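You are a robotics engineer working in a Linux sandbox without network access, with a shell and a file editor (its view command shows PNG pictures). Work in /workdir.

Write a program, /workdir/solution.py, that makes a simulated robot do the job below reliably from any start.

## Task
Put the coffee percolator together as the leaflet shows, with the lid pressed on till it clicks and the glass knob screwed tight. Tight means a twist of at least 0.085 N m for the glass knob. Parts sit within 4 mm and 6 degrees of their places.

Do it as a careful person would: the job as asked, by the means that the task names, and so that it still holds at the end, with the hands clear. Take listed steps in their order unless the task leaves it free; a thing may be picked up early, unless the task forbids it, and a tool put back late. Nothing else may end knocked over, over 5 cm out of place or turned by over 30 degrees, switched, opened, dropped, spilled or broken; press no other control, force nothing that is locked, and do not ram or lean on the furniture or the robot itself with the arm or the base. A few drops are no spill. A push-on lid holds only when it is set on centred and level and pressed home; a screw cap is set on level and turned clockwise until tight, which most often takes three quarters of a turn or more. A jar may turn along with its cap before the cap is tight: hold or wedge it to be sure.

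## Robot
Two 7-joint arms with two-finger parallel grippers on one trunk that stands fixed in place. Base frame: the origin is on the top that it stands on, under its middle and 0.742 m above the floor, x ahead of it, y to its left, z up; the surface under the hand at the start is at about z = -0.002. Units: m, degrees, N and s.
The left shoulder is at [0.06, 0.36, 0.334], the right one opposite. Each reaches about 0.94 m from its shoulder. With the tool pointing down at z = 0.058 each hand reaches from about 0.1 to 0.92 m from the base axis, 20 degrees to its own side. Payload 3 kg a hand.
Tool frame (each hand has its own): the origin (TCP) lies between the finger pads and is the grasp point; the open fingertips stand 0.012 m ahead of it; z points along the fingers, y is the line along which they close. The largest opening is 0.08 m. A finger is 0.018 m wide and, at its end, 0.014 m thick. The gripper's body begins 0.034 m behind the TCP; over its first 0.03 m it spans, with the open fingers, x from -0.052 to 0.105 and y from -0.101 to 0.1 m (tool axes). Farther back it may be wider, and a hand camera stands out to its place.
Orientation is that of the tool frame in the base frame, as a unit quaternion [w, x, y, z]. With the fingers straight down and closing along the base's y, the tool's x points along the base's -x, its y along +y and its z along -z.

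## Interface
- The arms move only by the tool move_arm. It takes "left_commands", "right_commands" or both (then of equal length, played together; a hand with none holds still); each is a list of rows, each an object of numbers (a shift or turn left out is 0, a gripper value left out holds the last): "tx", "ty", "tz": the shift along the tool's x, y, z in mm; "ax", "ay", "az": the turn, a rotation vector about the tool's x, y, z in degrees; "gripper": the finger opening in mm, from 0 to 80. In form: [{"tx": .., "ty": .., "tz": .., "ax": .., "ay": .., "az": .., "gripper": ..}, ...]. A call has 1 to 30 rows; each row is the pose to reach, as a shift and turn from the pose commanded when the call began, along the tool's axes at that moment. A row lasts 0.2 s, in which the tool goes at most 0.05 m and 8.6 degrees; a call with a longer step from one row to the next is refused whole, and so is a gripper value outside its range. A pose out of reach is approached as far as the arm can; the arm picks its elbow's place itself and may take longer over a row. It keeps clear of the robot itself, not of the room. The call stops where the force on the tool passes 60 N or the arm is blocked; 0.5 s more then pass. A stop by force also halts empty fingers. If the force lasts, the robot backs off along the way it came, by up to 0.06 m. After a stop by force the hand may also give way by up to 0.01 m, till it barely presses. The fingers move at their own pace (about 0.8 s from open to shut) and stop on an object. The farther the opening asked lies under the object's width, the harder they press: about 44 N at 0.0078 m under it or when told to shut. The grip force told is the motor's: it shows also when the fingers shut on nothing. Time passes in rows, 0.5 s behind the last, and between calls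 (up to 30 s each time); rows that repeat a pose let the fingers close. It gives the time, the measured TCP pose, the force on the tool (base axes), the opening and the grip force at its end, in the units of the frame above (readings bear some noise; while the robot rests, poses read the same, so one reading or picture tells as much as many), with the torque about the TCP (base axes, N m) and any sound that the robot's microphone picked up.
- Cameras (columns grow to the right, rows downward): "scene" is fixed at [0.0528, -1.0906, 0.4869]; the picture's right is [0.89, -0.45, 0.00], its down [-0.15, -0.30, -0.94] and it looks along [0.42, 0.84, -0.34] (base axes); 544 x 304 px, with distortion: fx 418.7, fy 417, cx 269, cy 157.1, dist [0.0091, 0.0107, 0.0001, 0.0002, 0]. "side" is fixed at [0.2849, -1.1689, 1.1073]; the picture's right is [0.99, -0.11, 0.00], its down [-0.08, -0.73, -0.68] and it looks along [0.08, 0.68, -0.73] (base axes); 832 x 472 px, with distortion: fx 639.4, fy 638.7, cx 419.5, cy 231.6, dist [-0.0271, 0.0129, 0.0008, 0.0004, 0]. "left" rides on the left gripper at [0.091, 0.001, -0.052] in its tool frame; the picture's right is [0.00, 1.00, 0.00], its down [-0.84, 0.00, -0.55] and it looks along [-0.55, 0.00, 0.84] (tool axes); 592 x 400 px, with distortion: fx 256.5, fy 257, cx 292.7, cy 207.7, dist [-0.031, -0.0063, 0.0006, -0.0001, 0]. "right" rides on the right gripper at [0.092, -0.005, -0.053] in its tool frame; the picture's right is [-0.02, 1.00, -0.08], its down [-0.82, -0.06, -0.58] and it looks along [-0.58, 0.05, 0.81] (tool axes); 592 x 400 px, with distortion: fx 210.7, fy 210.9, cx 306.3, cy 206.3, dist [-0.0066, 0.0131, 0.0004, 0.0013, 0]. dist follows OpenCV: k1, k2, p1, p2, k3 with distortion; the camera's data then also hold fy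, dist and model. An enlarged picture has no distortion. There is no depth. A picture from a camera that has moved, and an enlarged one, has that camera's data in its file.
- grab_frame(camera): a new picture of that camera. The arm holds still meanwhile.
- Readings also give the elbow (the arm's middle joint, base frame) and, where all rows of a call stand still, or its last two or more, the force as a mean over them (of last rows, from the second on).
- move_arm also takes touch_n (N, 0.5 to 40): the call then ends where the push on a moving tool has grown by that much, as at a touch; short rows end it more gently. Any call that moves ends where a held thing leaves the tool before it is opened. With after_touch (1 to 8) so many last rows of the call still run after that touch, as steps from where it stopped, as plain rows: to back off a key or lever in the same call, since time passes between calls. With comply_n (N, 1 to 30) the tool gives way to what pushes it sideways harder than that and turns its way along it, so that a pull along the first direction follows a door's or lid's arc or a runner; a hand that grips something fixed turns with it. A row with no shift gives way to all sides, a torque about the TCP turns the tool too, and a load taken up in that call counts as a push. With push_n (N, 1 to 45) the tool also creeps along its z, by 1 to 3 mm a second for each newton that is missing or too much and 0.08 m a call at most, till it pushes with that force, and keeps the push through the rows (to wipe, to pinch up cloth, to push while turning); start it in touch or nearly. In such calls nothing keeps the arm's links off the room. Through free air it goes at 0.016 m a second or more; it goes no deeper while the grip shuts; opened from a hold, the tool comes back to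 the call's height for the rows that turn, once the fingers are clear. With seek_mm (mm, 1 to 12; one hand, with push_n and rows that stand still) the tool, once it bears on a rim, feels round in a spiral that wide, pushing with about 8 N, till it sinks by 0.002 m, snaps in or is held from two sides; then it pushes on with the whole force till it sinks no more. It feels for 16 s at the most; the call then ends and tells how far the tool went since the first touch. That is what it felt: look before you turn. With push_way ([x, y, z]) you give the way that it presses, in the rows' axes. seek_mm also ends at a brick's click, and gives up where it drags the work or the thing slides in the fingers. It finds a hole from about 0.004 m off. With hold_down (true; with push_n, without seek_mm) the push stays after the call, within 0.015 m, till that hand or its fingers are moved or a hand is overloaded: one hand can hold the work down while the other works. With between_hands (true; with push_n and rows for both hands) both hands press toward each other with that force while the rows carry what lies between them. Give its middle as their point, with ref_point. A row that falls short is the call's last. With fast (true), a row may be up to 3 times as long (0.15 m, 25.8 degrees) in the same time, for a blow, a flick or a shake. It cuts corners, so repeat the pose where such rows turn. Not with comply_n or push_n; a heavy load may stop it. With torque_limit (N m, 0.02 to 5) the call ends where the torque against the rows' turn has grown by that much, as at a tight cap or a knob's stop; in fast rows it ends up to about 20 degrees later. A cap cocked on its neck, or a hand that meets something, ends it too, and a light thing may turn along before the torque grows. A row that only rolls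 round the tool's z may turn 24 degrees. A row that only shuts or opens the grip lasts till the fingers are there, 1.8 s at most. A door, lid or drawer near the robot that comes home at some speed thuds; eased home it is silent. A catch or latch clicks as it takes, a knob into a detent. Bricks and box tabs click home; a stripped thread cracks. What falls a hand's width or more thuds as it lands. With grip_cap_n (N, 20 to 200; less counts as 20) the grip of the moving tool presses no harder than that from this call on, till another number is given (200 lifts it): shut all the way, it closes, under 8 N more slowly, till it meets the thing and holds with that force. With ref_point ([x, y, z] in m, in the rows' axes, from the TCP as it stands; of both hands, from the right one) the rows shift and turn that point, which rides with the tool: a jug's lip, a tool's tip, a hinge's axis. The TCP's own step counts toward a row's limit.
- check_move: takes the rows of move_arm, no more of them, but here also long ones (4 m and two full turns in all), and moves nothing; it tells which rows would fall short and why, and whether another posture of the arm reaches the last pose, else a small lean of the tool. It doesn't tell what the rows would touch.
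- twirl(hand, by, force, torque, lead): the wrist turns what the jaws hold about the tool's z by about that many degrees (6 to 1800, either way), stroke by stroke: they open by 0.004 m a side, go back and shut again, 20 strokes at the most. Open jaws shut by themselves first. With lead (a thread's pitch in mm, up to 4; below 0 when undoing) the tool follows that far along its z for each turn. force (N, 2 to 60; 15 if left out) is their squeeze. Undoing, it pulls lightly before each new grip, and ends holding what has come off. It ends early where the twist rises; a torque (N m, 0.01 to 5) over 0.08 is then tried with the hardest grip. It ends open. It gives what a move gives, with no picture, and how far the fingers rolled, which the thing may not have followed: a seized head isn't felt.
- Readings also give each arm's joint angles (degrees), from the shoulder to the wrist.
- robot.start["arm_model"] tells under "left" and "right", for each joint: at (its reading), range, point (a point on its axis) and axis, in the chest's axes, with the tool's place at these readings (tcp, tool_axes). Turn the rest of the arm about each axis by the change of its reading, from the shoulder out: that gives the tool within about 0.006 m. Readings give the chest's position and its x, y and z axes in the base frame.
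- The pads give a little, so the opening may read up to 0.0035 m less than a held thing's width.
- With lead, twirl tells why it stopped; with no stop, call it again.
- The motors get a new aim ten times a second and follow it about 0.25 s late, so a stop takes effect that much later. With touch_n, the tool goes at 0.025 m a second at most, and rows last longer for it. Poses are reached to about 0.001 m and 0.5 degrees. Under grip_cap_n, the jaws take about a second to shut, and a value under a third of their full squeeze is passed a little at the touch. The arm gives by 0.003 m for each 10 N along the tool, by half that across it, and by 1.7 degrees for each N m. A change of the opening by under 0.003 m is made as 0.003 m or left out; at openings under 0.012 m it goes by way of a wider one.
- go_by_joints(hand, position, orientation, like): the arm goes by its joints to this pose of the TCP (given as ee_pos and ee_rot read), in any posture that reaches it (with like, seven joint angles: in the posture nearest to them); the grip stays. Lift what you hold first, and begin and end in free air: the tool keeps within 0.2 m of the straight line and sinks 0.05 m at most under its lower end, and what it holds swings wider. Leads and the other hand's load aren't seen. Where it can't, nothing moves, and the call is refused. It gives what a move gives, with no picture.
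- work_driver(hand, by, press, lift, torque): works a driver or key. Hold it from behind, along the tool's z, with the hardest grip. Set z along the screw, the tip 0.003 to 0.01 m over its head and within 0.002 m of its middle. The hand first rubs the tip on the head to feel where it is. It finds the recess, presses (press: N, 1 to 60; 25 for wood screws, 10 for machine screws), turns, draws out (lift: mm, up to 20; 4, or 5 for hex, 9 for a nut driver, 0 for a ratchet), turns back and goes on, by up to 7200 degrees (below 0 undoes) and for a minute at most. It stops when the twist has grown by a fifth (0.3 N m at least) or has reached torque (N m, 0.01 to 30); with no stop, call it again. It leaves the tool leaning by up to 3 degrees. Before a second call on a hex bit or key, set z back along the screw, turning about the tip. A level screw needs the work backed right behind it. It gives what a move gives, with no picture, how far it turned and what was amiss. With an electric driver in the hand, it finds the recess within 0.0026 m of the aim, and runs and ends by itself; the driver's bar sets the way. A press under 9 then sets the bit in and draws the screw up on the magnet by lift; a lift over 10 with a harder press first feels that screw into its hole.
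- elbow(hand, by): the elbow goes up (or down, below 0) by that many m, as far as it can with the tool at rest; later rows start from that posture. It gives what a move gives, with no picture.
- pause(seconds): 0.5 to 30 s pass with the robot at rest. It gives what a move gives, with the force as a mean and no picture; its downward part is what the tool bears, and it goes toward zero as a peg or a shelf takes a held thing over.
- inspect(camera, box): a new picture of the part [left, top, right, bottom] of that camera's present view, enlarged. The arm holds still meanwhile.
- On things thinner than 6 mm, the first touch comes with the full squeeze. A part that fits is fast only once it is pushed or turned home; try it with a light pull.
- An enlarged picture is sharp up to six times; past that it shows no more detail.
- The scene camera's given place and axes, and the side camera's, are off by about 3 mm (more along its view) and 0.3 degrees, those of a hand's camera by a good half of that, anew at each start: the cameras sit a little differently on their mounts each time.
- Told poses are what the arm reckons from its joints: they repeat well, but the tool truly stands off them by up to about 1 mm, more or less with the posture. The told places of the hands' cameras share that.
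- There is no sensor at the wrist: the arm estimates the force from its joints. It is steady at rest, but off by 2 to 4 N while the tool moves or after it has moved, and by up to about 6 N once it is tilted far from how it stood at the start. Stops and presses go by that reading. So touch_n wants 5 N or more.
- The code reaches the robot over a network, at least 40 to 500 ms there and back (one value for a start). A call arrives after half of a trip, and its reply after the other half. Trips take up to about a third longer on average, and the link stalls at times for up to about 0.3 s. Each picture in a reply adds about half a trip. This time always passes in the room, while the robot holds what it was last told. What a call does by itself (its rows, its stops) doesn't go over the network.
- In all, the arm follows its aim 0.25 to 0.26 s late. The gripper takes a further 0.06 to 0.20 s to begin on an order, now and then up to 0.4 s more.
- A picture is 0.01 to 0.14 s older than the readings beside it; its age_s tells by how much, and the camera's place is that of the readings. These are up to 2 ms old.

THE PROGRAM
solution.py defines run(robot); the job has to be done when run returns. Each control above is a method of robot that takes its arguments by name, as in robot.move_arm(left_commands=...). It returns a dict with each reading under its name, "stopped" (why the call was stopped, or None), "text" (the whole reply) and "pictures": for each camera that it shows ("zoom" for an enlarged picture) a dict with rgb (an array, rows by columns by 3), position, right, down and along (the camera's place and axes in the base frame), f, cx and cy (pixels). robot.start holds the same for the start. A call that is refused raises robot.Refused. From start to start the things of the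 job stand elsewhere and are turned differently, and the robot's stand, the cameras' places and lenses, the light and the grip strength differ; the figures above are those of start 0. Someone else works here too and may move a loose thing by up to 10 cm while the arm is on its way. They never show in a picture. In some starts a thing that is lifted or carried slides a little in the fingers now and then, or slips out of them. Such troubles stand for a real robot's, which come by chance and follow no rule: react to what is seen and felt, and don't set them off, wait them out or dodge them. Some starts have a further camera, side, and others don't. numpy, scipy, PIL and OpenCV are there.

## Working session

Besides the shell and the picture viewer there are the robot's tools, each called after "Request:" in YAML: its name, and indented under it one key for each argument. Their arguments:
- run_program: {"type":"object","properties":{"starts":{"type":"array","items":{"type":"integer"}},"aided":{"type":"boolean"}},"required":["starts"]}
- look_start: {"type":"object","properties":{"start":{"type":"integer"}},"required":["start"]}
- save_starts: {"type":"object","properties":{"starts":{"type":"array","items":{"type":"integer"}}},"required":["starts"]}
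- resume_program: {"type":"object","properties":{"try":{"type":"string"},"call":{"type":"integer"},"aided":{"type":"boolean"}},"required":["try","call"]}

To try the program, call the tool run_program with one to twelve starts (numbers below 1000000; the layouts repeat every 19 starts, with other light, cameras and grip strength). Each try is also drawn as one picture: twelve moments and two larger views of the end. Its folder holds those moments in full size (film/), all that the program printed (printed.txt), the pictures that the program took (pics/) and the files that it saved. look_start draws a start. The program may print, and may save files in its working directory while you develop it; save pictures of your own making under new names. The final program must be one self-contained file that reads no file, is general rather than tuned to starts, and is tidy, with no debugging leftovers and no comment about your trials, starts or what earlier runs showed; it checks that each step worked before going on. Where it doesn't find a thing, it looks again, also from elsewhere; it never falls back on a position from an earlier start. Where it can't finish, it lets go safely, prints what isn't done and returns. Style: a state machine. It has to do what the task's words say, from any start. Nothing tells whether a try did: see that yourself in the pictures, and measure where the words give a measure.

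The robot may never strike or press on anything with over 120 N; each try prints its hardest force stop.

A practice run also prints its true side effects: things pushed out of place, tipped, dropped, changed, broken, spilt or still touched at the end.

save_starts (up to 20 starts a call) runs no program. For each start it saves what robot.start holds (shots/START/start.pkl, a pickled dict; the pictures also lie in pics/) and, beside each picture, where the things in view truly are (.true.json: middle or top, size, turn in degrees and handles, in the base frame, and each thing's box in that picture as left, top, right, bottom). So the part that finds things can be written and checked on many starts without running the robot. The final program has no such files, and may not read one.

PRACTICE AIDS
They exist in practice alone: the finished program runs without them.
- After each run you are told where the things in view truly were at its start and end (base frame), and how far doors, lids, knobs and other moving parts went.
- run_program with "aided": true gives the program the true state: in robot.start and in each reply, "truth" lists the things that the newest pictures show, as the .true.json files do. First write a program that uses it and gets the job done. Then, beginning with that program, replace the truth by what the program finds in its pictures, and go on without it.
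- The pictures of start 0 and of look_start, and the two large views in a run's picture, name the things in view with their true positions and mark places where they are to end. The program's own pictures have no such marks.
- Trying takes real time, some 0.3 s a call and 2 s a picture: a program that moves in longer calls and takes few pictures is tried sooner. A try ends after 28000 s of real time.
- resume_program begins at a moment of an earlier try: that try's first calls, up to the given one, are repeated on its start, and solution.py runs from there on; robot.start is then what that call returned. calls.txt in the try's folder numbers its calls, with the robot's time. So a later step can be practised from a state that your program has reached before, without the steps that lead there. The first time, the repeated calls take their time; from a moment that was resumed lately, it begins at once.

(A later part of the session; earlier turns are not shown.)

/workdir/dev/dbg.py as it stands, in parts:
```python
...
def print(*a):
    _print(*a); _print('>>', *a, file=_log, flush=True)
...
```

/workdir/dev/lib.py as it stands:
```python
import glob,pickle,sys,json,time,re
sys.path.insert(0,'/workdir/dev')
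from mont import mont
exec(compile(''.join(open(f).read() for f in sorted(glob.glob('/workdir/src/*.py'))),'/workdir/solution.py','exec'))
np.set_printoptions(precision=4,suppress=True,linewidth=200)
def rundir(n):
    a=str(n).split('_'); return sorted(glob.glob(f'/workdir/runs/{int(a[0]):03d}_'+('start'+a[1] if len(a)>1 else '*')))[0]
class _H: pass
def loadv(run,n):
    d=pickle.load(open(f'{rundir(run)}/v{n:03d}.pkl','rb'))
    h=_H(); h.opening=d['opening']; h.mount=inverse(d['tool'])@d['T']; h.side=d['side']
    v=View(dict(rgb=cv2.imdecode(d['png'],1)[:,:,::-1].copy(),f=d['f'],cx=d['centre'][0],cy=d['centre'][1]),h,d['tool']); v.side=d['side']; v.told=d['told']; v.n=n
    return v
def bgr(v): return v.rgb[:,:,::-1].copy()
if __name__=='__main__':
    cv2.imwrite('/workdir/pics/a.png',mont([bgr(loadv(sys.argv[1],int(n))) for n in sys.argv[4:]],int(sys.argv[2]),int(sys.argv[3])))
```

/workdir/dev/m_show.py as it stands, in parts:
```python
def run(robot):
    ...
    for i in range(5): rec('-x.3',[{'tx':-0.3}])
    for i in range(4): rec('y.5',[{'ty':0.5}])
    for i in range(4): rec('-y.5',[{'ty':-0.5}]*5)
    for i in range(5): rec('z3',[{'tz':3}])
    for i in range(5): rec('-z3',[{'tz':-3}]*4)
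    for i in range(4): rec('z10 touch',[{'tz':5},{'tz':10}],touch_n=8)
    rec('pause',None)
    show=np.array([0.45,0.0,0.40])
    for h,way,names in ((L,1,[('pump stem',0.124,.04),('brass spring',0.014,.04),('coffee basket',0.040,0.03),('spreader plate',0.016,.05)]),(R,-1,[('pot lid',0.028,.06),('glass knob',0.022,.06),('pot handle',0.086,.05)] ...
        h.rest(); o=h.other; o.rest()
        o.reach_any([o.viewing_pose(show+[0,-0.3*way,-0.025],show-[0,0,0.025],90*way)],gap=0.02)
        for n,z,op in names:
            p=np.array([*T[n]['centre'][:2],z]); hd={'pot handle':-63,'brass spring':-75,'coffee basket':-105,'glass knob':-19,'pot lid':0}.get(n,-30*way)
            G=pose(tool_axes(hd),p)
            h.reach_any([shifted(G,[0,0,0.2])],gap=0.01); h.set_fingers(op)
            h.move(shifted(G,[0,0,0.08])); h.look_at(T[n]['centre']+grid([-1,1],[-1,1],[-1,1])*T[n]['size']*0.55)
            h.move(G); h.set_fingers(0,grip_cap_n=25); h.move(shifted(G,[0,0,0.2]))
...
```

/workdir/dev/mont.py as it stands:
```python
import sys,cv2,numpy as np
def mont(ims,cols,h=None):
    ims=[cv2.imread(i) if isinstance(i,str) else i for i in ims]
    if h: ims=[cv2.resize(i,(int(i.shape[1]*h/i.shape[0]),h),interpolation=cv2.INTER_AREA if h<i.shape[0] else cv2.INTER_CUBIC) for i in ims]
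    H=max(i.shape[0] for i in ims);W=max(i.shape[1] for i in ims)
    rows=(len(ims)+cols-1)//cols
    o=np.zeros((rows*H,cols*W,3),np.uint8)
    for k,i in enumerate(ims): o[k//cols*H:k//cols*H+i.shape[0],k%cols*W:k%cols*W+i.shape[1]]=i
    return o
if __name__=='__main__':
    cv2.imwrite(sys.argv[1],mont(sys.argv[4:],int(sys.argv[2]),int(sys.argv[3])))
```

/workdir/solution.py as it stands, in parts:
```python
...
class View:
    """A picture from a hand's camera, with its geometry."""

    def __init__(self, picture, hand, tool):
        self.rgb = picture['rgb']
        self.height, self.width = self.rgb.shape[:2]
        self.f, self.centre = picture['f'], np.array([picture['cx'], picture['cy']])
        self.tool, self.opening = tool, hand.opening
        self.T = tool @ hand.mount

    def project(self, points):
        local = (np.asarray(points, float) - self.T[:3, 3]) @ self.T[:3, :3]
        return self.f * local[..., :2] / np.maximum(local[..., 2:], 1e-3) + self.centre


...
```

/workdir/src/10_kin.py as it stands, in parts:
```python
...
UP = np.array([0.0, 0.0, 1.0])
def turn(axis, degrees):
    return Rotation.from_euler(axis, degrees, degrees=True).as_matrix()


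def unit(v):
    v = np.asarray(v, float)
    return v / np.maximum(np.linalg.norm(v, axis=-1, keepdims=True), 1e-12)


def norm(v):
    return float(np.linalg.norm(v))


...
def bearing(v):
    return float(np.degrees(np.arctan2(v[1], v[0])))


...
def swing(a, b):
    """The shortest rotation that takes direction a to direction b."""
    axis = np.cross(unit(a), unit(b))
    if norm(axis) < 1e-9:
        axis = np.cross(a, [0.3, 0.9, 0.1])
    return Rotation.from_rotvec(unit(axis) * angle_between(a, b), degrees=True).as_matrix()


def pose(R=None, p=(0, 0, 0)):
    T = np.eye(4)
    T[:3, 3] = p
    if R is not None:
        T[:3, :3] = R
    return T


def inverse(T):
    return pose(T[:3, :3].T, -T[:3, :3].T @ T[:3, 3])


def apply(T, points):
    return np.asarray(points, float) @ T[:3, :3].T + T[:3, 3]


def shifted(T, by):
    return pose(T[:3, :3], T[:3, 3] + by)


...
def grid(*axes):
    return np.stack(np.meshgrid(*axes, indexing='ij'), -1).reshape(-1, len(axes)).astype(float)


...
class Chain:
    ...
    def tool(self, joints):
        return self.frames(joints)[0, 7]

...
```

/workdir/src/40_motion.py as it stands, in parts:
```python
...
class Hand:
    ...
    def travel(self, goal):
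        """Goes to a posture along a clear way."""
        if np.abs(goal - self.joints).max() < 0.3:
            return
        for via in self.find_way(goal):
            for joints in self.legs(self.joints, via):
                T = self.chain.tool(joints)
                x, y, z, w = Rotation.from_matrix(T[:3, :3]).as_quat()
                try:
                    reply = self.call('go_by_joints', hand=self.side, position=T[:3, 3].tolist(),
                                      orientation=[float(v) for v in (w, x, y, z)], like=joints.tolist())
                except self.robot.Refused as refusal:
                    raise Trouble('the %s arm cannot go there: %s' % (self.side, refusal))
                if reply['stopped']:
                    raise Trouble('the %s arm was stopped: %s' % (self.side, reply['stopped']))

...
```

View /workdir/pics/b.png

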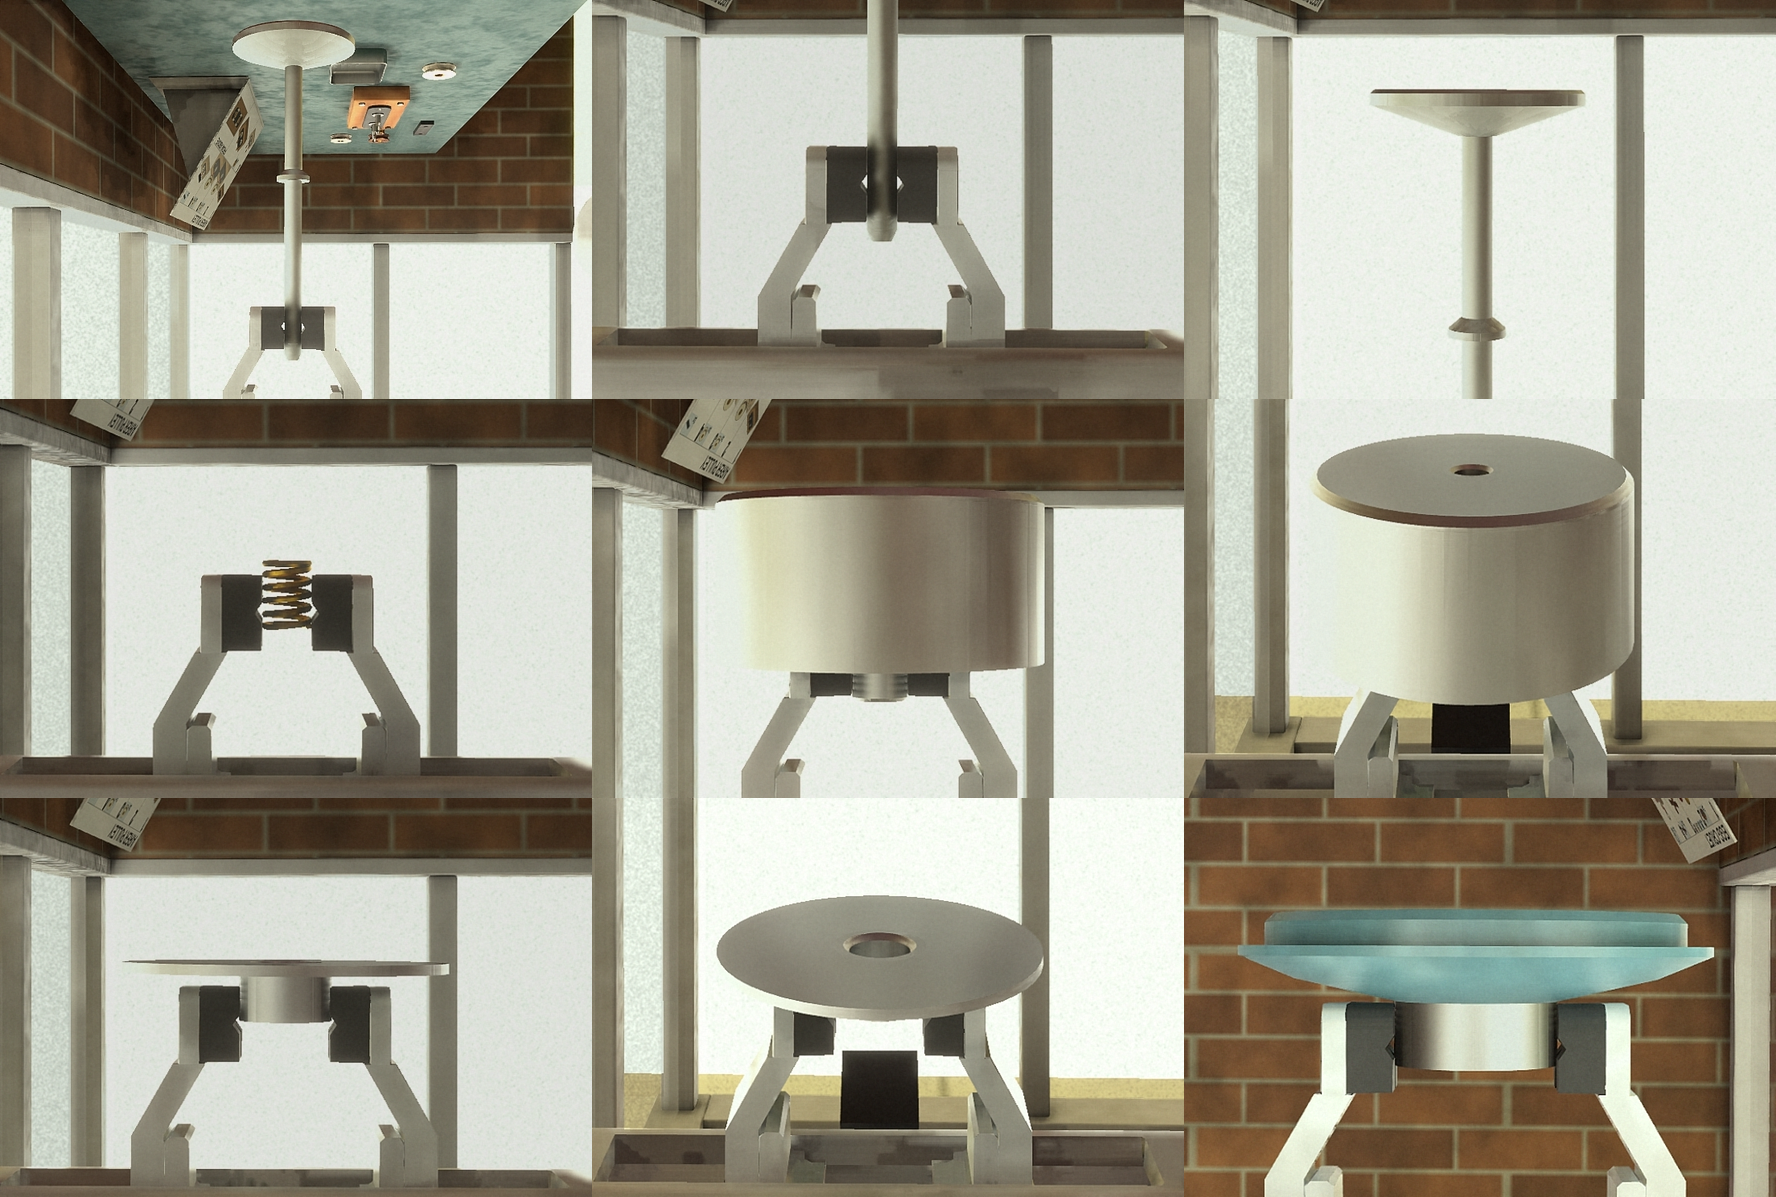

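View /workdir/pics/a.png

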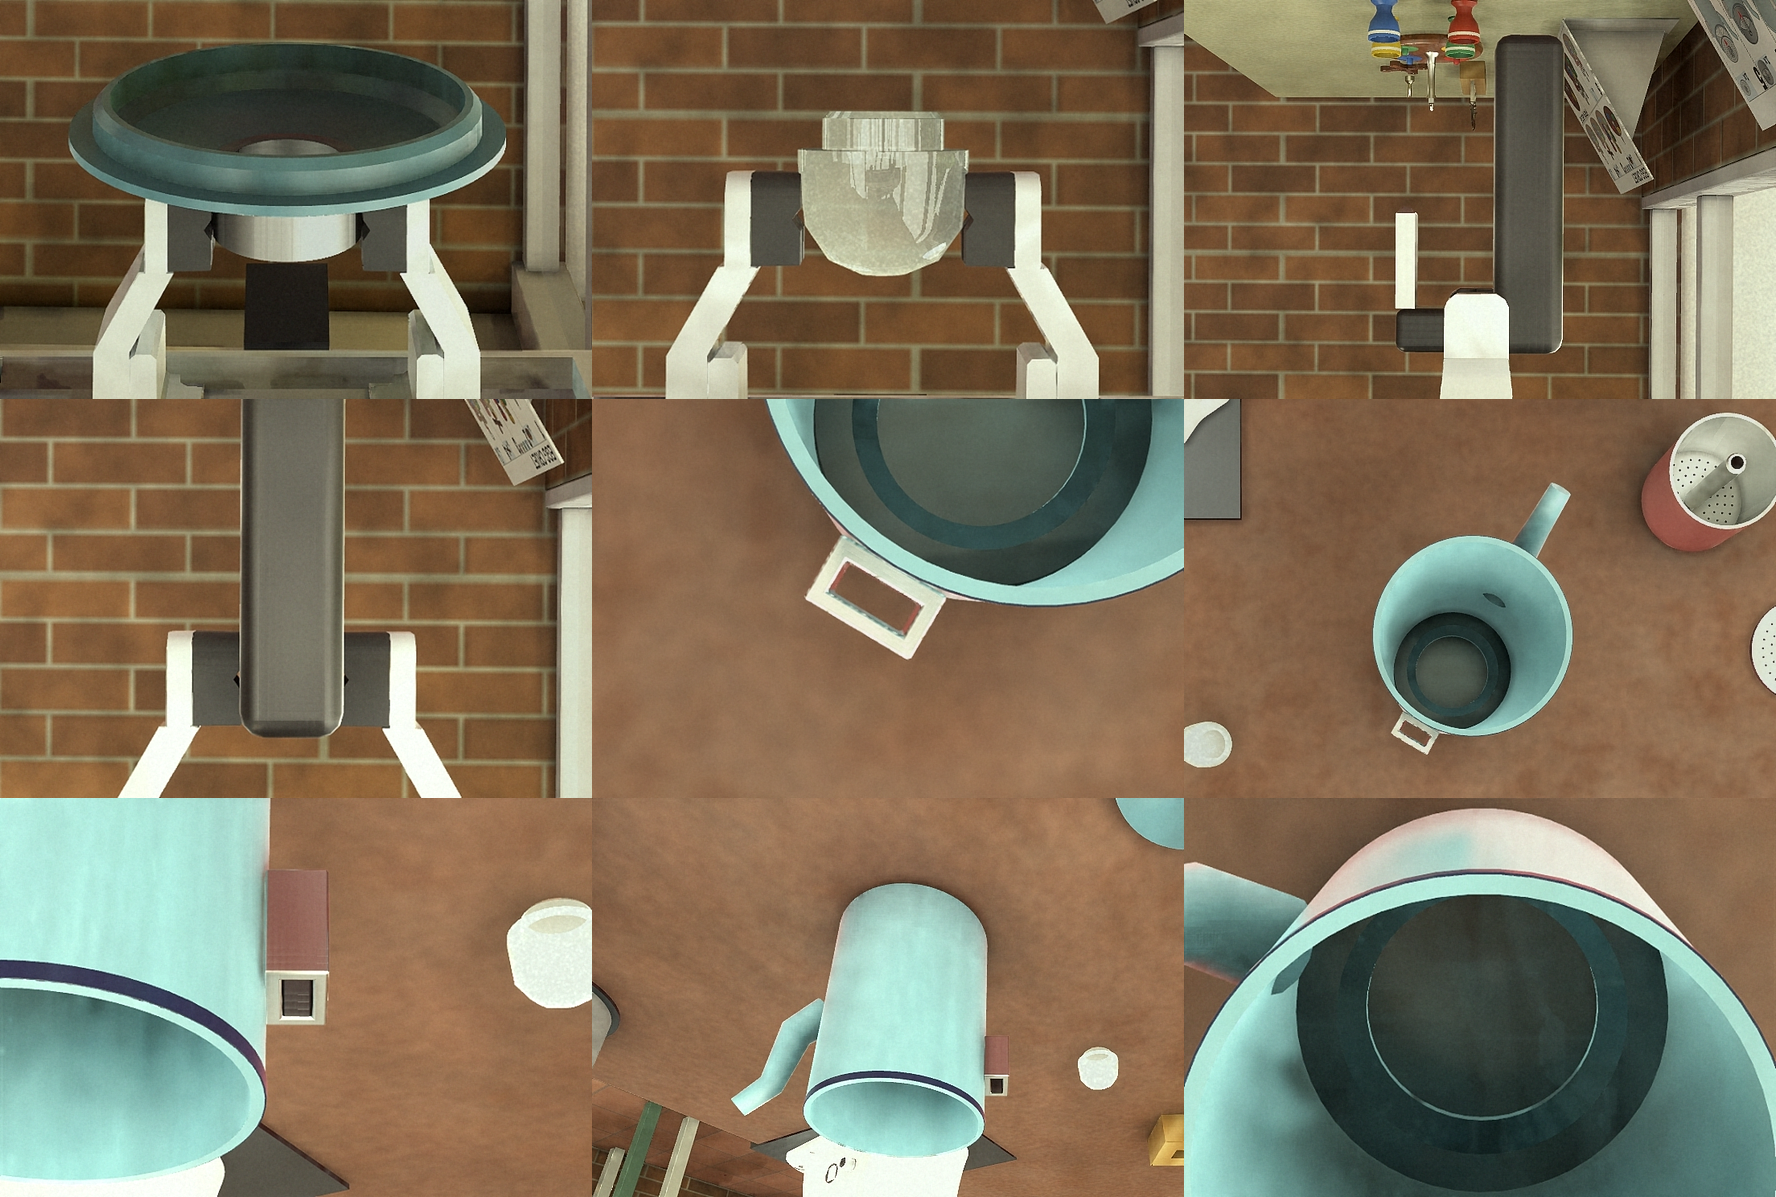

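```bash
cd /workdir/dev; cat > t3.py <<'E'
from lib import *
def ray(v,u): return v.T[:3,:3]@np.r_[(np.array(u)-v.centre)/v.f,1]
def hit(v,u,P,ax,val):
    o=apply(inverse(P),v.T[:3,3]); d=P[:3,:3].T@ray(v,u); return o+d*(val-o[ax])/d[ax]
v=loadv(8,30); I=np.eye(4)
e=[hit(v,(u[0]-1184,u[1]-399),I,2,0.1285) for u in [(1373,636),(1573,636),(1473,535),(1473,737)]]
c=np.mean(e,0); print(c,norm(e[0]-e[1]),norm(e[2]-e[3]))
P=pose(turn('z',-31),(c[0],c[1],-0.0023)); s=.935e-3
v=loadv(8,29)
for u in [(843,535),(805,598),(909,660),(946,596),(846,560),(826,592),(905,639),(924,606)]: print(hit(v,(u[0]-592,u[1]-399),P,2,0.120*.935)/s)
v=loadv(8,31)
for u,y in [((266,971),12.5),((328,971),12.5),((328,871),12.5),((325,1024),-12.5),((268,1024),-12.5),((266,1100),7)]: print(hit(v,(u[0],u[1]-798),P,1,y*s)/s)
v=loadv(8,32)
for u in [(818,1012),(792,1032),(771,1080),(739,1105)]: print(hit(v,(u[0]-592,u[1]-798),P,1,0)/s)
E
python3 t3.py; python3 lib.py 8 5 230 1 6 9 13 17 2 7 10 14 18 21 25 22 26
```

```text
[ 0.2745 -0.1041  0.1285] 0.0915528236015156 0.09236037090030161
[ 48.5689 -11.1605 120.    ]
[ 62.189  -11.1876 120.    ]
[ 62.1206  11.2316 120.    ]
[ 48.4307  11.0035 120.    ]
[ 52.2504  -8.3025 120.    ]
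[ 59.2355  -8.4271 120.    ]
[ 59.1672   8.5936 120.    ]
[ 52.1162   8.4637 120.    ]
[ 48.1398  12.5    112.9874]
[ 61.8109  12.5    112.9478]
[62.0818 12.5    86.1219]
[ 61.7283 -12.5    112.3693]
[ 48.2194 -12.5    112.4076]
[ 48.3671   7.     141.9384]
[-58.86     0.      58.7574]
[-72.6387   0.      74.3781]
[-78.8829   0.     109.2041]
[-94.0792   0.     126.072 ]
```

View /workdir/pics/a.png

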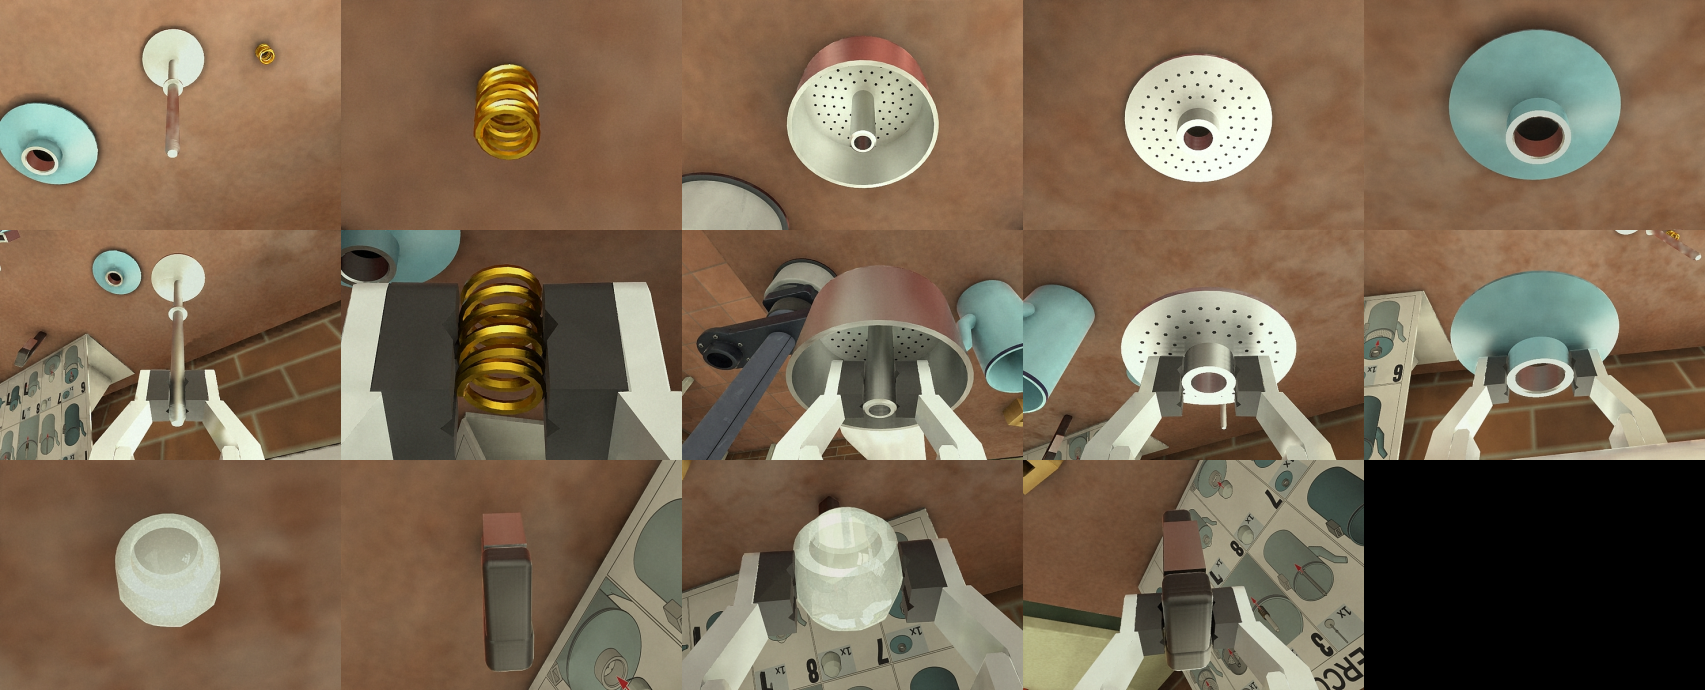

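```bash
cd /workdir; cat > src/20_shapes.py <<'E'
# ---------------------------------------------------------------- shapes
# Measures are given in mm. The parts share one size factor, which is measured on the pot.

MM = 0.001


def circle(radius, z, count=None):
    """Points and tangents of a round edge about the z axis."""
    a = np.linspace(0, 2 * np.pi, count or int(16 + radius), endpoint=False)
    return np.column_stack([radius * MM * np.cos(a), radius * MM * np.sin(a), np.full(len(a), z * MM),
                            -np.sin(a), np.cos(a), 0 * a])


def line(a, b, count=6):
    """Points and tangents of a straight edge."""
    share = (np.arange(count)[:, None] + 0.5) / count
    step = np.subtract(b, a)
    return np.hstack([(a + share * step) * MM, np.tile(unit(step), (count, 1))])


def slab(start, step, low, high):
    """The stretch of each ray start + t * step that lies between two bounds."""
    step = np.where(np.abs(step) < 1e-9, 1e-9, step)
    a, b = (low - start) / step, (high - start) / step
    return np.minimum(a, b), np.maximum(a, b)


class Cone:
    """A cut cone or cylinder with a bore, upright between two heights or between two points."""

    def __init__(self, a, b, r0, r1=None, bore=0.0, outlined=True):
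        a, b = (np.array(end if np.ndim(end) else (0, 0, end), float) for end in (a, b))
        self.T = pose(swing(UP, b - a), a * MM)
        self.length, self.r0, self.r1 = norm(b - a) * MM, r0 * MM, (r0 if r1 is None else r1) * MM
        self.slope = (self.r1 - self.r0) / self.length
        self.bore, self.outlined = bore * MM, outlined
        self.corners = apply(self.T, np.vstack([circle(r0, 0, 16), circle(self.r1 / MM, self.length / MM, 16)])[:, :3])

    def hides(self, points, eye, skin=0.3 * MM):
        start = apply(inverse(self.T), points)
        step = apply(inverse(self.T), eye) - start
        enter, leave = slab(start[:, 2], step[:, 2], skin, self.length - skin)
        enter, leave = np.maximum(enter, 0), np.minimum(leave, 1)
        r, dr = self.r0 - skin * np.hypot(1, self.slope) + self.slope * start[:, 2], self.slope * step[:, 2]
        a = (step[:, :2] ** 2).sum(1) - dr ** 2 + 1e-15
        b = (start[:, :2] * step[:, :2]).sum(1) - r * dr
        c = (start[:, :2] ** 2).sum(1) - r ** 2
        root = np.sqrt(np.maximum(b * b - a * c, 0))
        t = np.clip([enter, leave, (-b - root) / a, (-b + root) / a], enter, leave)
        radius = np.hypot(start[:, 0] + t * step[:, 0], start[:, 1] + t * step[:, 1])
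        return (enter < leave) & ((radius < r + t * dr + 1e-6) & (radius > self.bore + skin * (self.bore > 0))).any(0)

    def outline(self, eye):
        x, y, z = apply(inverse(self.T), eye)
        cosine = (self.r0 + self.slope * z) / max(np.hypot(x, y), 1e-9)
        if not self.outlined or abs(cosine) > 0.9:
            return []
        edges = []
        for a in np.arctan2(y, x) + np.arccos(cosine) * np.array([-1, 1]):
            out = np.array([np.cos(a), np.sin(a), 0])
            ends = apply(self.T, [out * self.r0, out * self.r1 + UP * self.length]) / MM
            edges.append(line(*ends, int(np.clip(self.length / (5 * MM), 3, 20))))
        return edges


class Box:
    """A box, with its edges rounded by a radius."""

    def __init__(self, low, high, rounding=0.0, outlined=True):
        self.low, self.high = np.minimum(low, high) * MM, np.maximum(low, high) * MM
        self.rounding, self.outlined = rounding * MM, outlined
        self.corners = grid(*zip(self.low, self.high))

    def hides(self, points, eye):
        skin = 0.3 * MM + 0.3 * self.rounding
        enter, leave = slab(points, eye - points, self.low + skin, self.high - skin)
        return np.maximum(enter.max(1), 0) < np.minimum(leave.min(1), 1)

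    def outline(self, eye):
        if not self.outlined:
            return []
        middle, half = (self.low + self.high) / 2, (self.high - self.low) / 2 - self.rounding
        edges = []
        for out in grid(*[(-1, 0, 1)] * 3):
            if np.abs(out).sum() != 2:
                continue
            along, at = 1 - np.abs(out), middle + out * half
            if self.rounding:
                normal = unit(np.cross(along, eye - at))
                normal *= np.sign(normal @ out)
                if (normal * out).min() < 0:
                    continue
                at = at + normal * self.rounding
            count = int(np.clip(half @ along / (2 * MM), 3, 16))
            edges.append(line((at - along * half) / MM, (at + along * half) / MM, count))
        return edges


class Shape:
    """Solids, further edges, the colour that tells the thing and the least share of it in a view."""

    def __init__(self, solids, edges=(), colour=None, share=0.6):
        self.solids, self.edges, self.colour, self.share = solids, list(edges), colour, share
        self.corners = np.vstack([solid.corners for solid in solids])
        self.middle = (self.corners.min(0) + self.corners.max(0)) / 2


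class Body:
    """A shape at a pose and a size."""

    def __init__(self, shape, T, size=1.0):
        self.shape, self.T, self.size = shape, T, size

    def at(self, T):
        return Body(self.shape, T, self.size)

    def place(self, points):
        return apply(self.T, np.asarray(points) * self.size)

    def local(self, points):
        return apply(inverse(self.T), points) / self.size

    def corners(self):
        return self.place(self.shape.corners)

    def middle(self):
        return self.place(self.shape.middle)

    def hides(self, points, eye):
        points, eye = self.local(points), self.local(eye)
        return np.any([solid.hides(points, eye) for solid in self.shape.solids], axis=0)

    def edges(self, eye):
        eye = self.local(eye)
        return np.vstack(self.shape.edges + [edge for solid in self.shape.solids for edge in solid.outline(eye)])


SOCKET_X, SOCKET_TOP = 56.9, 112.0
TANG_X, TANG_END, HANDLE_ARM, HANDLE_TOP = -40.0, 57.5, 87.5, 101.5

SHAPES = {
    'pot': Shape([Cone(0, 140, 50, bore=47), Cone(0, 3, 50, outlined=False),
                  Box((49.8, -11.8, 85), (63.8, 11.8, SOCKET_TOP)),
                  Cone((-49, 0, 52), (-71, 0, 74), 9, 8), Cone((-71, 0, 74), (-77, 0, 108), 8, 7),
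                  Cone((-77, 0, 108), (-92, 0, 125), 7, 5.5)],
                 [circle(47, 140), circle(50.1, 140), circle(50.3, 136), circle(50, 0, 24)], 'teal'),
    'stem': Shape([Cone(0, 3, 28, outlined=False), Cone(3, 12, 28, 4.5), Cone(12, 143, 4),
                   Cone(143, 146, 4, 2.6, outlined=False), Cone(62, 64, 7.5, outlined=False)],
                  [circle(28, 3), circle(7.5, 64, 16), circle(2.6, 146, 16)], 'pale', 0.45),
    'spring': Shape([Cone(0, 18, 7, bore=4.8)],
                    [circle(7, 17.2), circle(4.8, 17.6, 12), circle(7, 0.6)], 'brass', 0.35),
    'basket': Shape([Cone(2, 44, 42, bore=39.5), Cone(0, 3, 40, outlined=False),
                     Cone(3, 52, 7, bore=4.8, outlined=False)],
                    [circle(42, 44), circle(39.5, 44), circle(42, 2, 30), circle(4.8, 52, 16)], 'pale', 0.45),
    'spreader': Shape([Cone(0, 3, 42, bore=7.8, outlined=False), Cone(3, 15, 11.5, bore=7.8, outlined=False)],
                      [circle(42, 3), circle(7.8, 15)], 'pale'),
    'lid': Shape([Cone(0, 7, 46.2, bore=42, outlined=False), Cone(7, 9, 52, bore=42, outlined=False),
                  Cone(9, 19, 52, 18, bore=13.8, outlined=False), Cone(19, 33, 18, bore=13.8, outlined=False)],
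                 [circle(52, 9), circle(18, 33), circle(44.5, 0, 30)], 'teal'),
    'knob': Shape([Cone(0, 8, 13), Cone(8, 22, 18, 17), Cone(22, 30, 17, 11), Cone(30, 34, 11, 2)],
                  [circle(18, 8), circle(12.5, 0.3, 16)], 'pale'),
    'handle': Shape([Box((-10, -10, 0), (10, 10, HANDLE_TOP), 3),
                     Box((TANG_X - 3, -9, HANDLE_ARM), (-7, 9, HANDLE_TOP), 3),
                     Box((TANG_X - 3, -8, TANG_END), (TANG_X + 3, 8, HANDLE_ARM))], [], 'black', 0.5),
    'block': Shape([Box((-35, -30, 0), (35, 30, 34))], [], 'wood'),
}


def gripper_shape(opening):
    """The fingers and the palm, in the tool frame."""
    solids, edges = [Box((-22, -102, -60), (22, 102, -33), outlined=False)], []
    for way in (-1, 1):
        def at(x, y, z):
            return np.array([x, way * (opening / MM / 2 + y), z])
        solids += [Box(at(-9.5, -0.3, -7), at(9.5, 15.5, 12.7), outlined=False),
                   Box(at(-10.5, 8, -16), at(10.5, 22, -6), outlined=False),
                   Box(at(-11.5, 11, -35), at(11.5, 27, -15), outlined=False)]
        edges += [line(at(8.8, 9.4, -5), at(8.8, 9.4, 8), 12), line(at(8.8, 1, -6), at(8.8, 8, -6)),
                  line(at(-8.8, 1, -6), at(-8.8, 7, -6)), line(at(7.2, 1, 11.8), at(7.2, 12, 11.8))]
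    return Shape(solids, edges)


E
cat > src/30_view.py <<'E'
# ---------------------------------------------------------------- pictures

LEAFLET_LEAN, LEAFLET_HEIGHT = 29.0, 0.632      # degrees from upright; height per width
EDGE_DIRECTIONS = 12


def camera_pose(picture):
    axes = np.column_stack([picture['right'], picture['down'], picture['along']])
    return pose(Rotation.from_matrix(axes).as_matrix(), picture['position'])


def ramp(value, zero, one):
    return np.clip((value - zero) / (one - zero), 0, 1)


class View:
    """A picture from a hand's camera, with its geometry."""

    def __init__(self, picture, hand, tool):
        self.rgb = picture['rgb']
        self.height, self.width = self.rgb.shape[:2]
        self.f, self.centre = picture['f'], np.array([picture['cx'], picture['cy']])
        self.tool = tool
        self.gripper = Body(gripper_shape(hand.opening), tool)
        self.T = tool @ hand.mount
        self.eye = self.T[:3, 3]
        self.smaller = {}

    def project(self, points):
        local = (np.asarray(points, float) - self.eye) @ self.T[:3, :3]
        return self.f * local[..., :2] / np.maximum(local[..., 2:], 1e-3) + self.centre

    def pixel_size(self, points):
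        return np.maximum((np.asarray(points) - self.eye) @ self.T[:3, 2], 1e-3) / self.f

    def onto_plane(self, pixels, point, normal=UP):
        """Where the rays of these pixels meet a plane."""
        rays = (np.asarray(pixels) - self.centre) / self.f @ self.T[:3, :2].T + self.T[:3, 2]
        return self.eye + rays * ((point - self.eye) @ normal / (rays @ normal))[..., None]

    def frames(self, pixels, border=3):
        return ((pixels > border) & (pixels < (self.width - border - 1, self.height - border - 1))).all(-1)

    def shows(self, points, others=()):
        points = np.atleast_2d(points)
        shown = self.frames(self.project(points))
        for body in (self.gripper, *others):
            shown &= ~body.hides(points, self.eye)
        return shown

    @cached_property
    def smooth(self):
        return cv2.GaussianBlur(self.rgb.astype(np.float32), (0, 0), 0.9)

    @cached_property
    def colours(self):
        """Maps of how well each pixel fits each colour, judged against the table's reddish top."""
        r, g, b = np.moveaxis(np.log(self.smooth + 6), -1, 0)
        green, blue = g - r, b - g
        reddish = (green < -0.14) & (blue > -0.75)
        if reddish.mean() < 0.03:
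            reddish = green < np.percentile(green, 10) + 0.01
        r0, g0, green0, blue0 = (np.median(channel[reddish]) for channel in (r, g, green, blue))
        green0 = min(green0, -0.16)
        unred = ramp(green, 0.75 * green0, 0.45 * green0)
        teal = ramp(green, 0.1, 0.2)
        yellow = (green - green0) - (blue - blue0)
        brass = ramp(yellow, 0.25, 0.55) * ramp(blue, -0.35, -0.6) * ramp(green, -0.7, -0.5)
        black = np.maximum(ramp(r - r0, -0.6, -0.95), unred * ramp(r - r0, -0.05, -0.35)) * (1 - teal) * (1 - brass)
        pale = unred * (1 - teal) * (1 - brass) * ramp(g - g0, 0.0, 0.25)
        table = (1 - unred) * (1 - brass) * (1 - black) * ramp(np.hypot(green - green0, blue - blue0), 0.3, 0.15)
        return dict(teal=teal, brass=brass, wood=brass, black=black, pale=pale, table=table)

    def reduced(self, name, factor):
        """A colour map, or the maps of edges by direction, at a coarser grain."""
        if (name, factor) not in self.smaller:
            source = self.smooth if name == 'edges' else self.colours[name].astype(np.float32)
            source = source[:self.height // factor * factor, :self.width // factor * factor]
            small = cv2.resize(source, None, fx=1 / factor, fy=1 / factor, interpolation=cv2.INTER_AREA)
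            self.smaller[name, factor] = edge_maps(small) if name == 'edges' else small
        return self.smaller[name, factor]

    def edges_of(self, body, others=()):
        """The body's edges that show: points in its own frame, their pixels and their normals."""
        edges = body.edges(self.eye)
        points = body.place(edges[:, :3])
        pixels = self.project(points)
        tangents = self.project(body.place(edges[:, :3] + 0.1 * MM * edges[:, 3:])) - pixels
        shown = np.linalg.norm(tangents, axis=1) * self.pixel_size(points) > 0.015 * MM
        shown &= self.frames(pixels) if body.shape is self.gripper.shape else self.shows(points, (body, *others))
        return edges[shown, :3], pixels[shown], unit(tangents[shown, ::-1] * (1, -1))

    def nearest_edges(self, pixels, normals, reach):
        """For each point, how far along its normal the picture has an edge, and how plain that is."""
        steps = np.arange(-np.ceil(reach) - 1, np.ceil(reach) + 1.1, 0.5)
        lines = pixels[:, None] + steps[:, None] * normals[:, None]
        sideways = (normals[:, ::-1] * (1.5, -1.5))[:, None]
        profile = sum(cv2.remap(self.smooth, (lines + k * sideways).astype(np.float32), None, cv2.INTER_CUBIC,
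                                borderMode=cv2.BORDER_REPLICATE) for k in (-1, 0, 1)) / 3
        slope = np.linalg.norm(profile[:, 2:] - profile[:, :-2], axis=-1)
        before, here, after = slope[:, :-2], slope[:, 1:-1], slope[:, 2:]
        plain = ramp(here, 3, 10) * here / (here + 12)
        merit = plain * (here >= before) * (here > after) * np.exp(-(steps[2:-2] / reach) ** 2)
        best = np.arange(len(pixels)), merit.argmax(1)
        between = (after[best] - before[best]) / np.maximum(4 * here[best] - 2 * before[best] - 2 * after[best], 1e-6)
        return steps[2:-2][best[1]] + 0.5 * np.clip(between, -1, 1), plain[best] * (merit[best] > 0)

    def cover(self, body, factor, ring=3):
        """Samples of the coarse pixels that the body covers, and of those around it."""
        hulls = [(self.project(body.place(solid.corners)) + 0.5) / factor - 0.5 for solid in body.shape.solids]
        hulls = [np.clip(hull, -300, 900) for hull in hulls]
        low = np.floor(np.vstack(hulls).min(0)) - ring - 3
        mask = np.zeros((np.vstack(hulls).max(0) - low + ring + 4).astype(int)[::-1], np.uint8)
        for hull in hulls:
            cv2.fillConvexPoly(mask, cv2.convexHull(np.round(hull - low).astype(np.int32)), 1)
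        away = cv2.distanceTransform(1 - mask, cv2.DIST_L2, 3)
        samples = [np.argwhere(region)[:, ::-1] + low for region in (mask > 0, (away > 1.5) & (away < ring + 1.5))]
        return [pixels[np.linspace(0, len(pixels) - 1, 70).astype(int)] for pixels in samples]


def edge_maps(image):
    """For each direction, how near each pixel is to an edge that runs across that direction."""
    gx, gy = (cv2.Sobel(image, cv2.CV_32F, *order) / 8 for order in ((1, 0), (0, 1)))
    xx, xy, yy = (gx * gx).sum(-1), (gx * gy).sum(-1), (gy * gy).sum(-1)
    power = np.sqrt(xx + yy) + 1e-3
    plain = ramp(power, 3, 12) * (power / cv2.dilate(power, np.ones((3, 3)))) ** 2
    maps = []
    for a in np.arange(EDGE_DIRECTIONS) * np.pi / EDGE_DIRECTIONS:
        c, s = float(np.cos(a)), float(np.sin(a))
        sharp = plain * ((xx * c * c + 2 * xy * c * s + yy * s * s) / power ** 2) ** 4
        maps.append(0.35 * sharp + 0.65 * cv2.GaussianBlur(cv2.dilate(sharp, np.ones((3, 3))), (0, 0), 0.7))
    return np.stack(maps)


def shifted_mean(maps, layers, pixels, reach):
    """The mean of a map over some pixels, for every shift of them up to the reach."""
    total = np.zeros((2 * reach + 1, 2 * reach + 1))
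    height, width = maps.shape[1:]
    for layer, (x, y) in zip(layers, np.round(pixels).astype(int) - reach):
        x0, y0, x1, y1 = max(x, 0), max(y, 0), min(x + 2 * reach + 1, width), min(y + 2 * reach + 1, height)
        if x0 < x1 and y0 < y1:
            total[y0 - y:y1 - y, x0 - x:x1 - x] += maps[layer, y0:y1, x0:x1]
    return total / max(len(pixels), 1)


def match(view, body, reach, grain=1.0 * MM, others=(), normal=UP):
    """Slides the body in a plane to where edges and colour agree best: (score up to 1, body)."""
    middle = body.middle()
    factor = int(np.clip(round(grain / view.pixel_size(middle)), 1, 8))
    _, pixels, normals = view.edges_of(body, others)
    if len(pixels) < 12:
        return 0.0, body
    span = int(np.ceil(reach / (factor * view.pixel_size(middle))))
    layers = np.round(np.arctan2(normals[:, 1], normals[:, 0]) / np.pi * EDGE_DIRECTIONS).astype(int) % EDGE_DIRECTIONS
    score = shifted_mean(view.reduced('edges', factor), layers, (pixels + 0.5) / factor - 0.5, span)
    if body.shape.colour and not others:
        colour = view.reduced(body.shape.colour, factor)[None]
        inside, around = (shifted_mean(colour, [0] * len(at), at, span) for at in view.cover(body, factor))
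        score = score * (0.25 + 0.75 * np.clip(np.minimum(inside / body.shape.share, 1) - 0.7 * around, 0, 1))
    row, column = np.unravel_index(score.argmax(), score.shape)
    moved = view.onto_plane(view.project(middle) + factor * (np.array([column, row]) - span), middle, normal)
    return float(score.max()), body.at(shifted(body.T, moved - middle))


def fit(views, body, play, expected=None, others=(), about=None, reaches=(1.5, 1.0, 0.7, 0.5, 0.5)):
    """Fits the body's edges to the pictures: (share of its edges that agree, body).

    play tells how far it may be from the expected pose: three shifts (mm) and three turns (degrees)
    along the axes of the pose `about`, and a change of size (percent).
    """
    expected = expected or body
    about = pose(p=expected.T[:3, 3]) if about is None else about
    play = np.array(play, float) * [MM, MM, MM, 1, 1, 1, 0.01]
    free = np.flatnonzero(play)

    def varied(x):
        change = pose(Rotation.from_rotvec(x[3:6], degrees=True).as_matrix(), x[:3])
        return Body(body.shape, about @ change @ inverse(about) @ expected.T, expected.size * (1 + x[6]))

    change = inverse(about) @ body.T @ inverse(expected.T) @ about
    x = np.r_[change[:3, 3], Rotation.from_matrix(change[:3, :3]).as_rotvec(degrees=True), body.size / expected.size - 1]
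    agreeing = 0.0
    for reach in reaches:
        body = varied(x)
        nudged = [varied(x + 0.01 * play * (np.arange(7) == i)) for i in free]
        stiffness, pull, agree = np.eye(len(free)), -x[free] / play[free], []
        for view in views:
            points, pixels, normals = view.edges_of(body, others)
            if len(points) < 8:
                continue
            grain = view.pixel_size(body.place(points))
            span = max(reach * MM / np.median(grain), 2.0)
            offset, plain = view.nearest_edges(pixels, normals, span)
            slopes = np.column_stack([((view.project(b.place(points)) - pixels) * normals).sum(1) for b in nudged]) / 0.01
            weight = plain / (1 + (offset / (0.4 * span)) ** 2) ** 2
            weight = weight * min(1, 30 / len(points)) / (0.3 ** 2 + (0.12 * MM / grain) ** 2)
            stiffness += slopes.T @ (slopes * weight[:, None])
            pull += slopes.T @ (offset * weight)
            agree += list((plain > 0.15) & (np.abs(offset) < np.maximum(0.45 * MM / grain, 1.3)))
        x[free] += np.linalg.solve(stiffness, pull) * play[free]
        agreeing = float(np.mean(agree)) if agree else 0.0
    return agreeing, varied(x)


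E
cat > src/00_head.py <<'E'
"""Puts the coffee percolator together."""
from functools import cached_property

import cv2
import numpy as np
from scipy.spatial.transform import Rotation

E
cat >> dev/lib.py <<'E'
def draw(v,bodies,others=(),im=None):
    im=bgr(v) if im is None else im
    for b in bodies:
        P,px,n=v.edges_of(b,[o for o in others if o is not b])
        if not len(P): continue
        g=v.pixel_size(b.place(P)); off,pl=v.nearest_edges(px,n,max(2,0.5*MM/np.median(g)))
        ok=(pl>0.15)&(np.abs(off)<np.maximum(0.45*MM/g,1.3))
        for p,k in zip(px,ok): cv2.circle(im,tuple(np.round(p*8).astype(int)),12,(0,255,0) if k else (0,0,255),-1,cv2.LINE_AA,3)
    return im
def remount(v,m):
    v.T=v.tool@m; v.eye=v.T[:3,3]; return v
def truth(s):
    th={}
    for k in range(s%19,200,19):
        for f in glob.glob(f'/workdir/shots/{k}/pics/*.true.json'):
            for t in json.load(open(f))['things']: th[{'plate':'spreader'}.get(t['name'].split()[-1],t['name'].split()[-1])]=t
    return th
E
cat > dev/t3.py <<'E'
from lib import *
ims=[];M={}
for n in (2,7,10,14,18,22,26):
    v=loadv(8,n); g=v.gripper
    sc,b=match(v,g,5*MM,0.4*MM,normal=v.T[:3,2])
    q,b=fit([v],b,(1.5,1.5,1.5,.1,.1,.1,0),g,about=v.T,reaches=(1.5,1,.7,.4,.3,.3))
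    D=inverse(v.tool)@b.T; print(n,v.side,round(sc,2),round(q,2),D[:3,3]/MM,Rotation.from_matrix(D[:3,:3]).as_rotvec(degrees=True))
    P,px,nn=v.edges_of(b); off,pl=v.nearest_edges(px,nn,4); r=off*v.pixel_size(b.place(P))/MM
    if len(r)==60: print('   ',[round(float(np.median(x)),2) for x in np.split(r,[12,18,24,30,42,48,54])])
    if n in(14,22): M[v.side]=inverse(D)@v.told
    if n in (7,14,22): ims.append(draw(v,[b]))
T=truth(0)
vs=[loadv(8,n) for n in (29,30,31,32,33)]
for v in vs: remount(v,M[v.side])
b=Body(SHAPES['pot'],pose(turn('z',-31),(0.274,-0.102,-0.002)),0.935)
q,b=fit(vs,b,(5,5,5,0,0,5,3),reaches=(3,2,1.5,1,1,.7,.7)); print('pot',q,b.T[:3,3],b.size,bearing(b.T[:3,0]))
for v in vs:
    q,c=fit([v],b,(5,5,5,0,0,5,0)); print(v.n,q,(c.T[:3,3]-b.T[:3,3])/MM,bearing(c.T[:3,0]))
    if v.n in(29,31,32): ims.append(draw(v,[c]))
cv2.imwrite('../pics/a.png',mont(ims,3))
pickle.dump(M,open('M8.pkl','wb'))
E
cd dev; python3 t3.py
```

```text
2 left 0.7 0.88 [ 1.4071 -0.8836  1.43  ] [0.0101 0.0125 0.0066]
    [-0.0, -0.03, 0.02, 0.95, 0.0, -0.01, -0.01, 0.08]
7 left 0.62 0.75 [ 0.99   -0.8656  0.2156] [-0.0157  0.0065  0.0165]
10 left 0.58 0.67 [ 1.1151 -0.9176  1.5577] [0.0008 0.0144 0.0089]
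    [0.01, -0.04, -0.02, -0.15, 0.0, -0.4, -0.05, -1.01]
14 left 0.77 0.95 [ 1.0185 -0.9229  1.6367] [-0.0255  0.0061  0.0221]
    [-0.01, -0.05, -0.01, -0.11, 0.03, -0.01, -0.06, -0.06]
18 right 0.56 0.77 [-1.2776 -1.3289  3.6749] [ 0.0531  0.0317 -0.0155]
    [-0.44, 0.05, 0.01, 1.17, 0.01, 0.01, 0.07, -0.97]
22 right 0.47 0.53 [ 0.9862 -2.0681  2.2456] [0.0351 0.0126 0.0007]
    [-0.61, 0.02, 0.05, -0.58, 0.01, 0.06, 0.4, -0.61]
26 right 0.41 0.63 [ 0.5014 -0.5777  2.658 ] [-0.0173  0.0358  0.0177]
    [-0.0, 0.11, -0.15, -0.77, -0.8, -0.04, 0.03, -0.79]
pot 0.6712158808933002 [ 0.2749 -0.1022 -0.0002] 0.9261021281079677 -30.397970712982232
29 0.9863013698630136 [ 0.6897  0.6375 -1.8887] -30.7838404210983
30 0.9047619047619048 [ 0.5373  0.5105 -3.0866] -30.511898163192686
31 0.9166666666666666 [1.1455 1.7582 1.0913] -31.9036307677181
32 0.8327402135231317 [0.1382 0.6047 0.087 ] -29.030567709557822
33 0.9191176470588235 [-0.6541 -0.621  -0.042 ] -31.437680473422958
```

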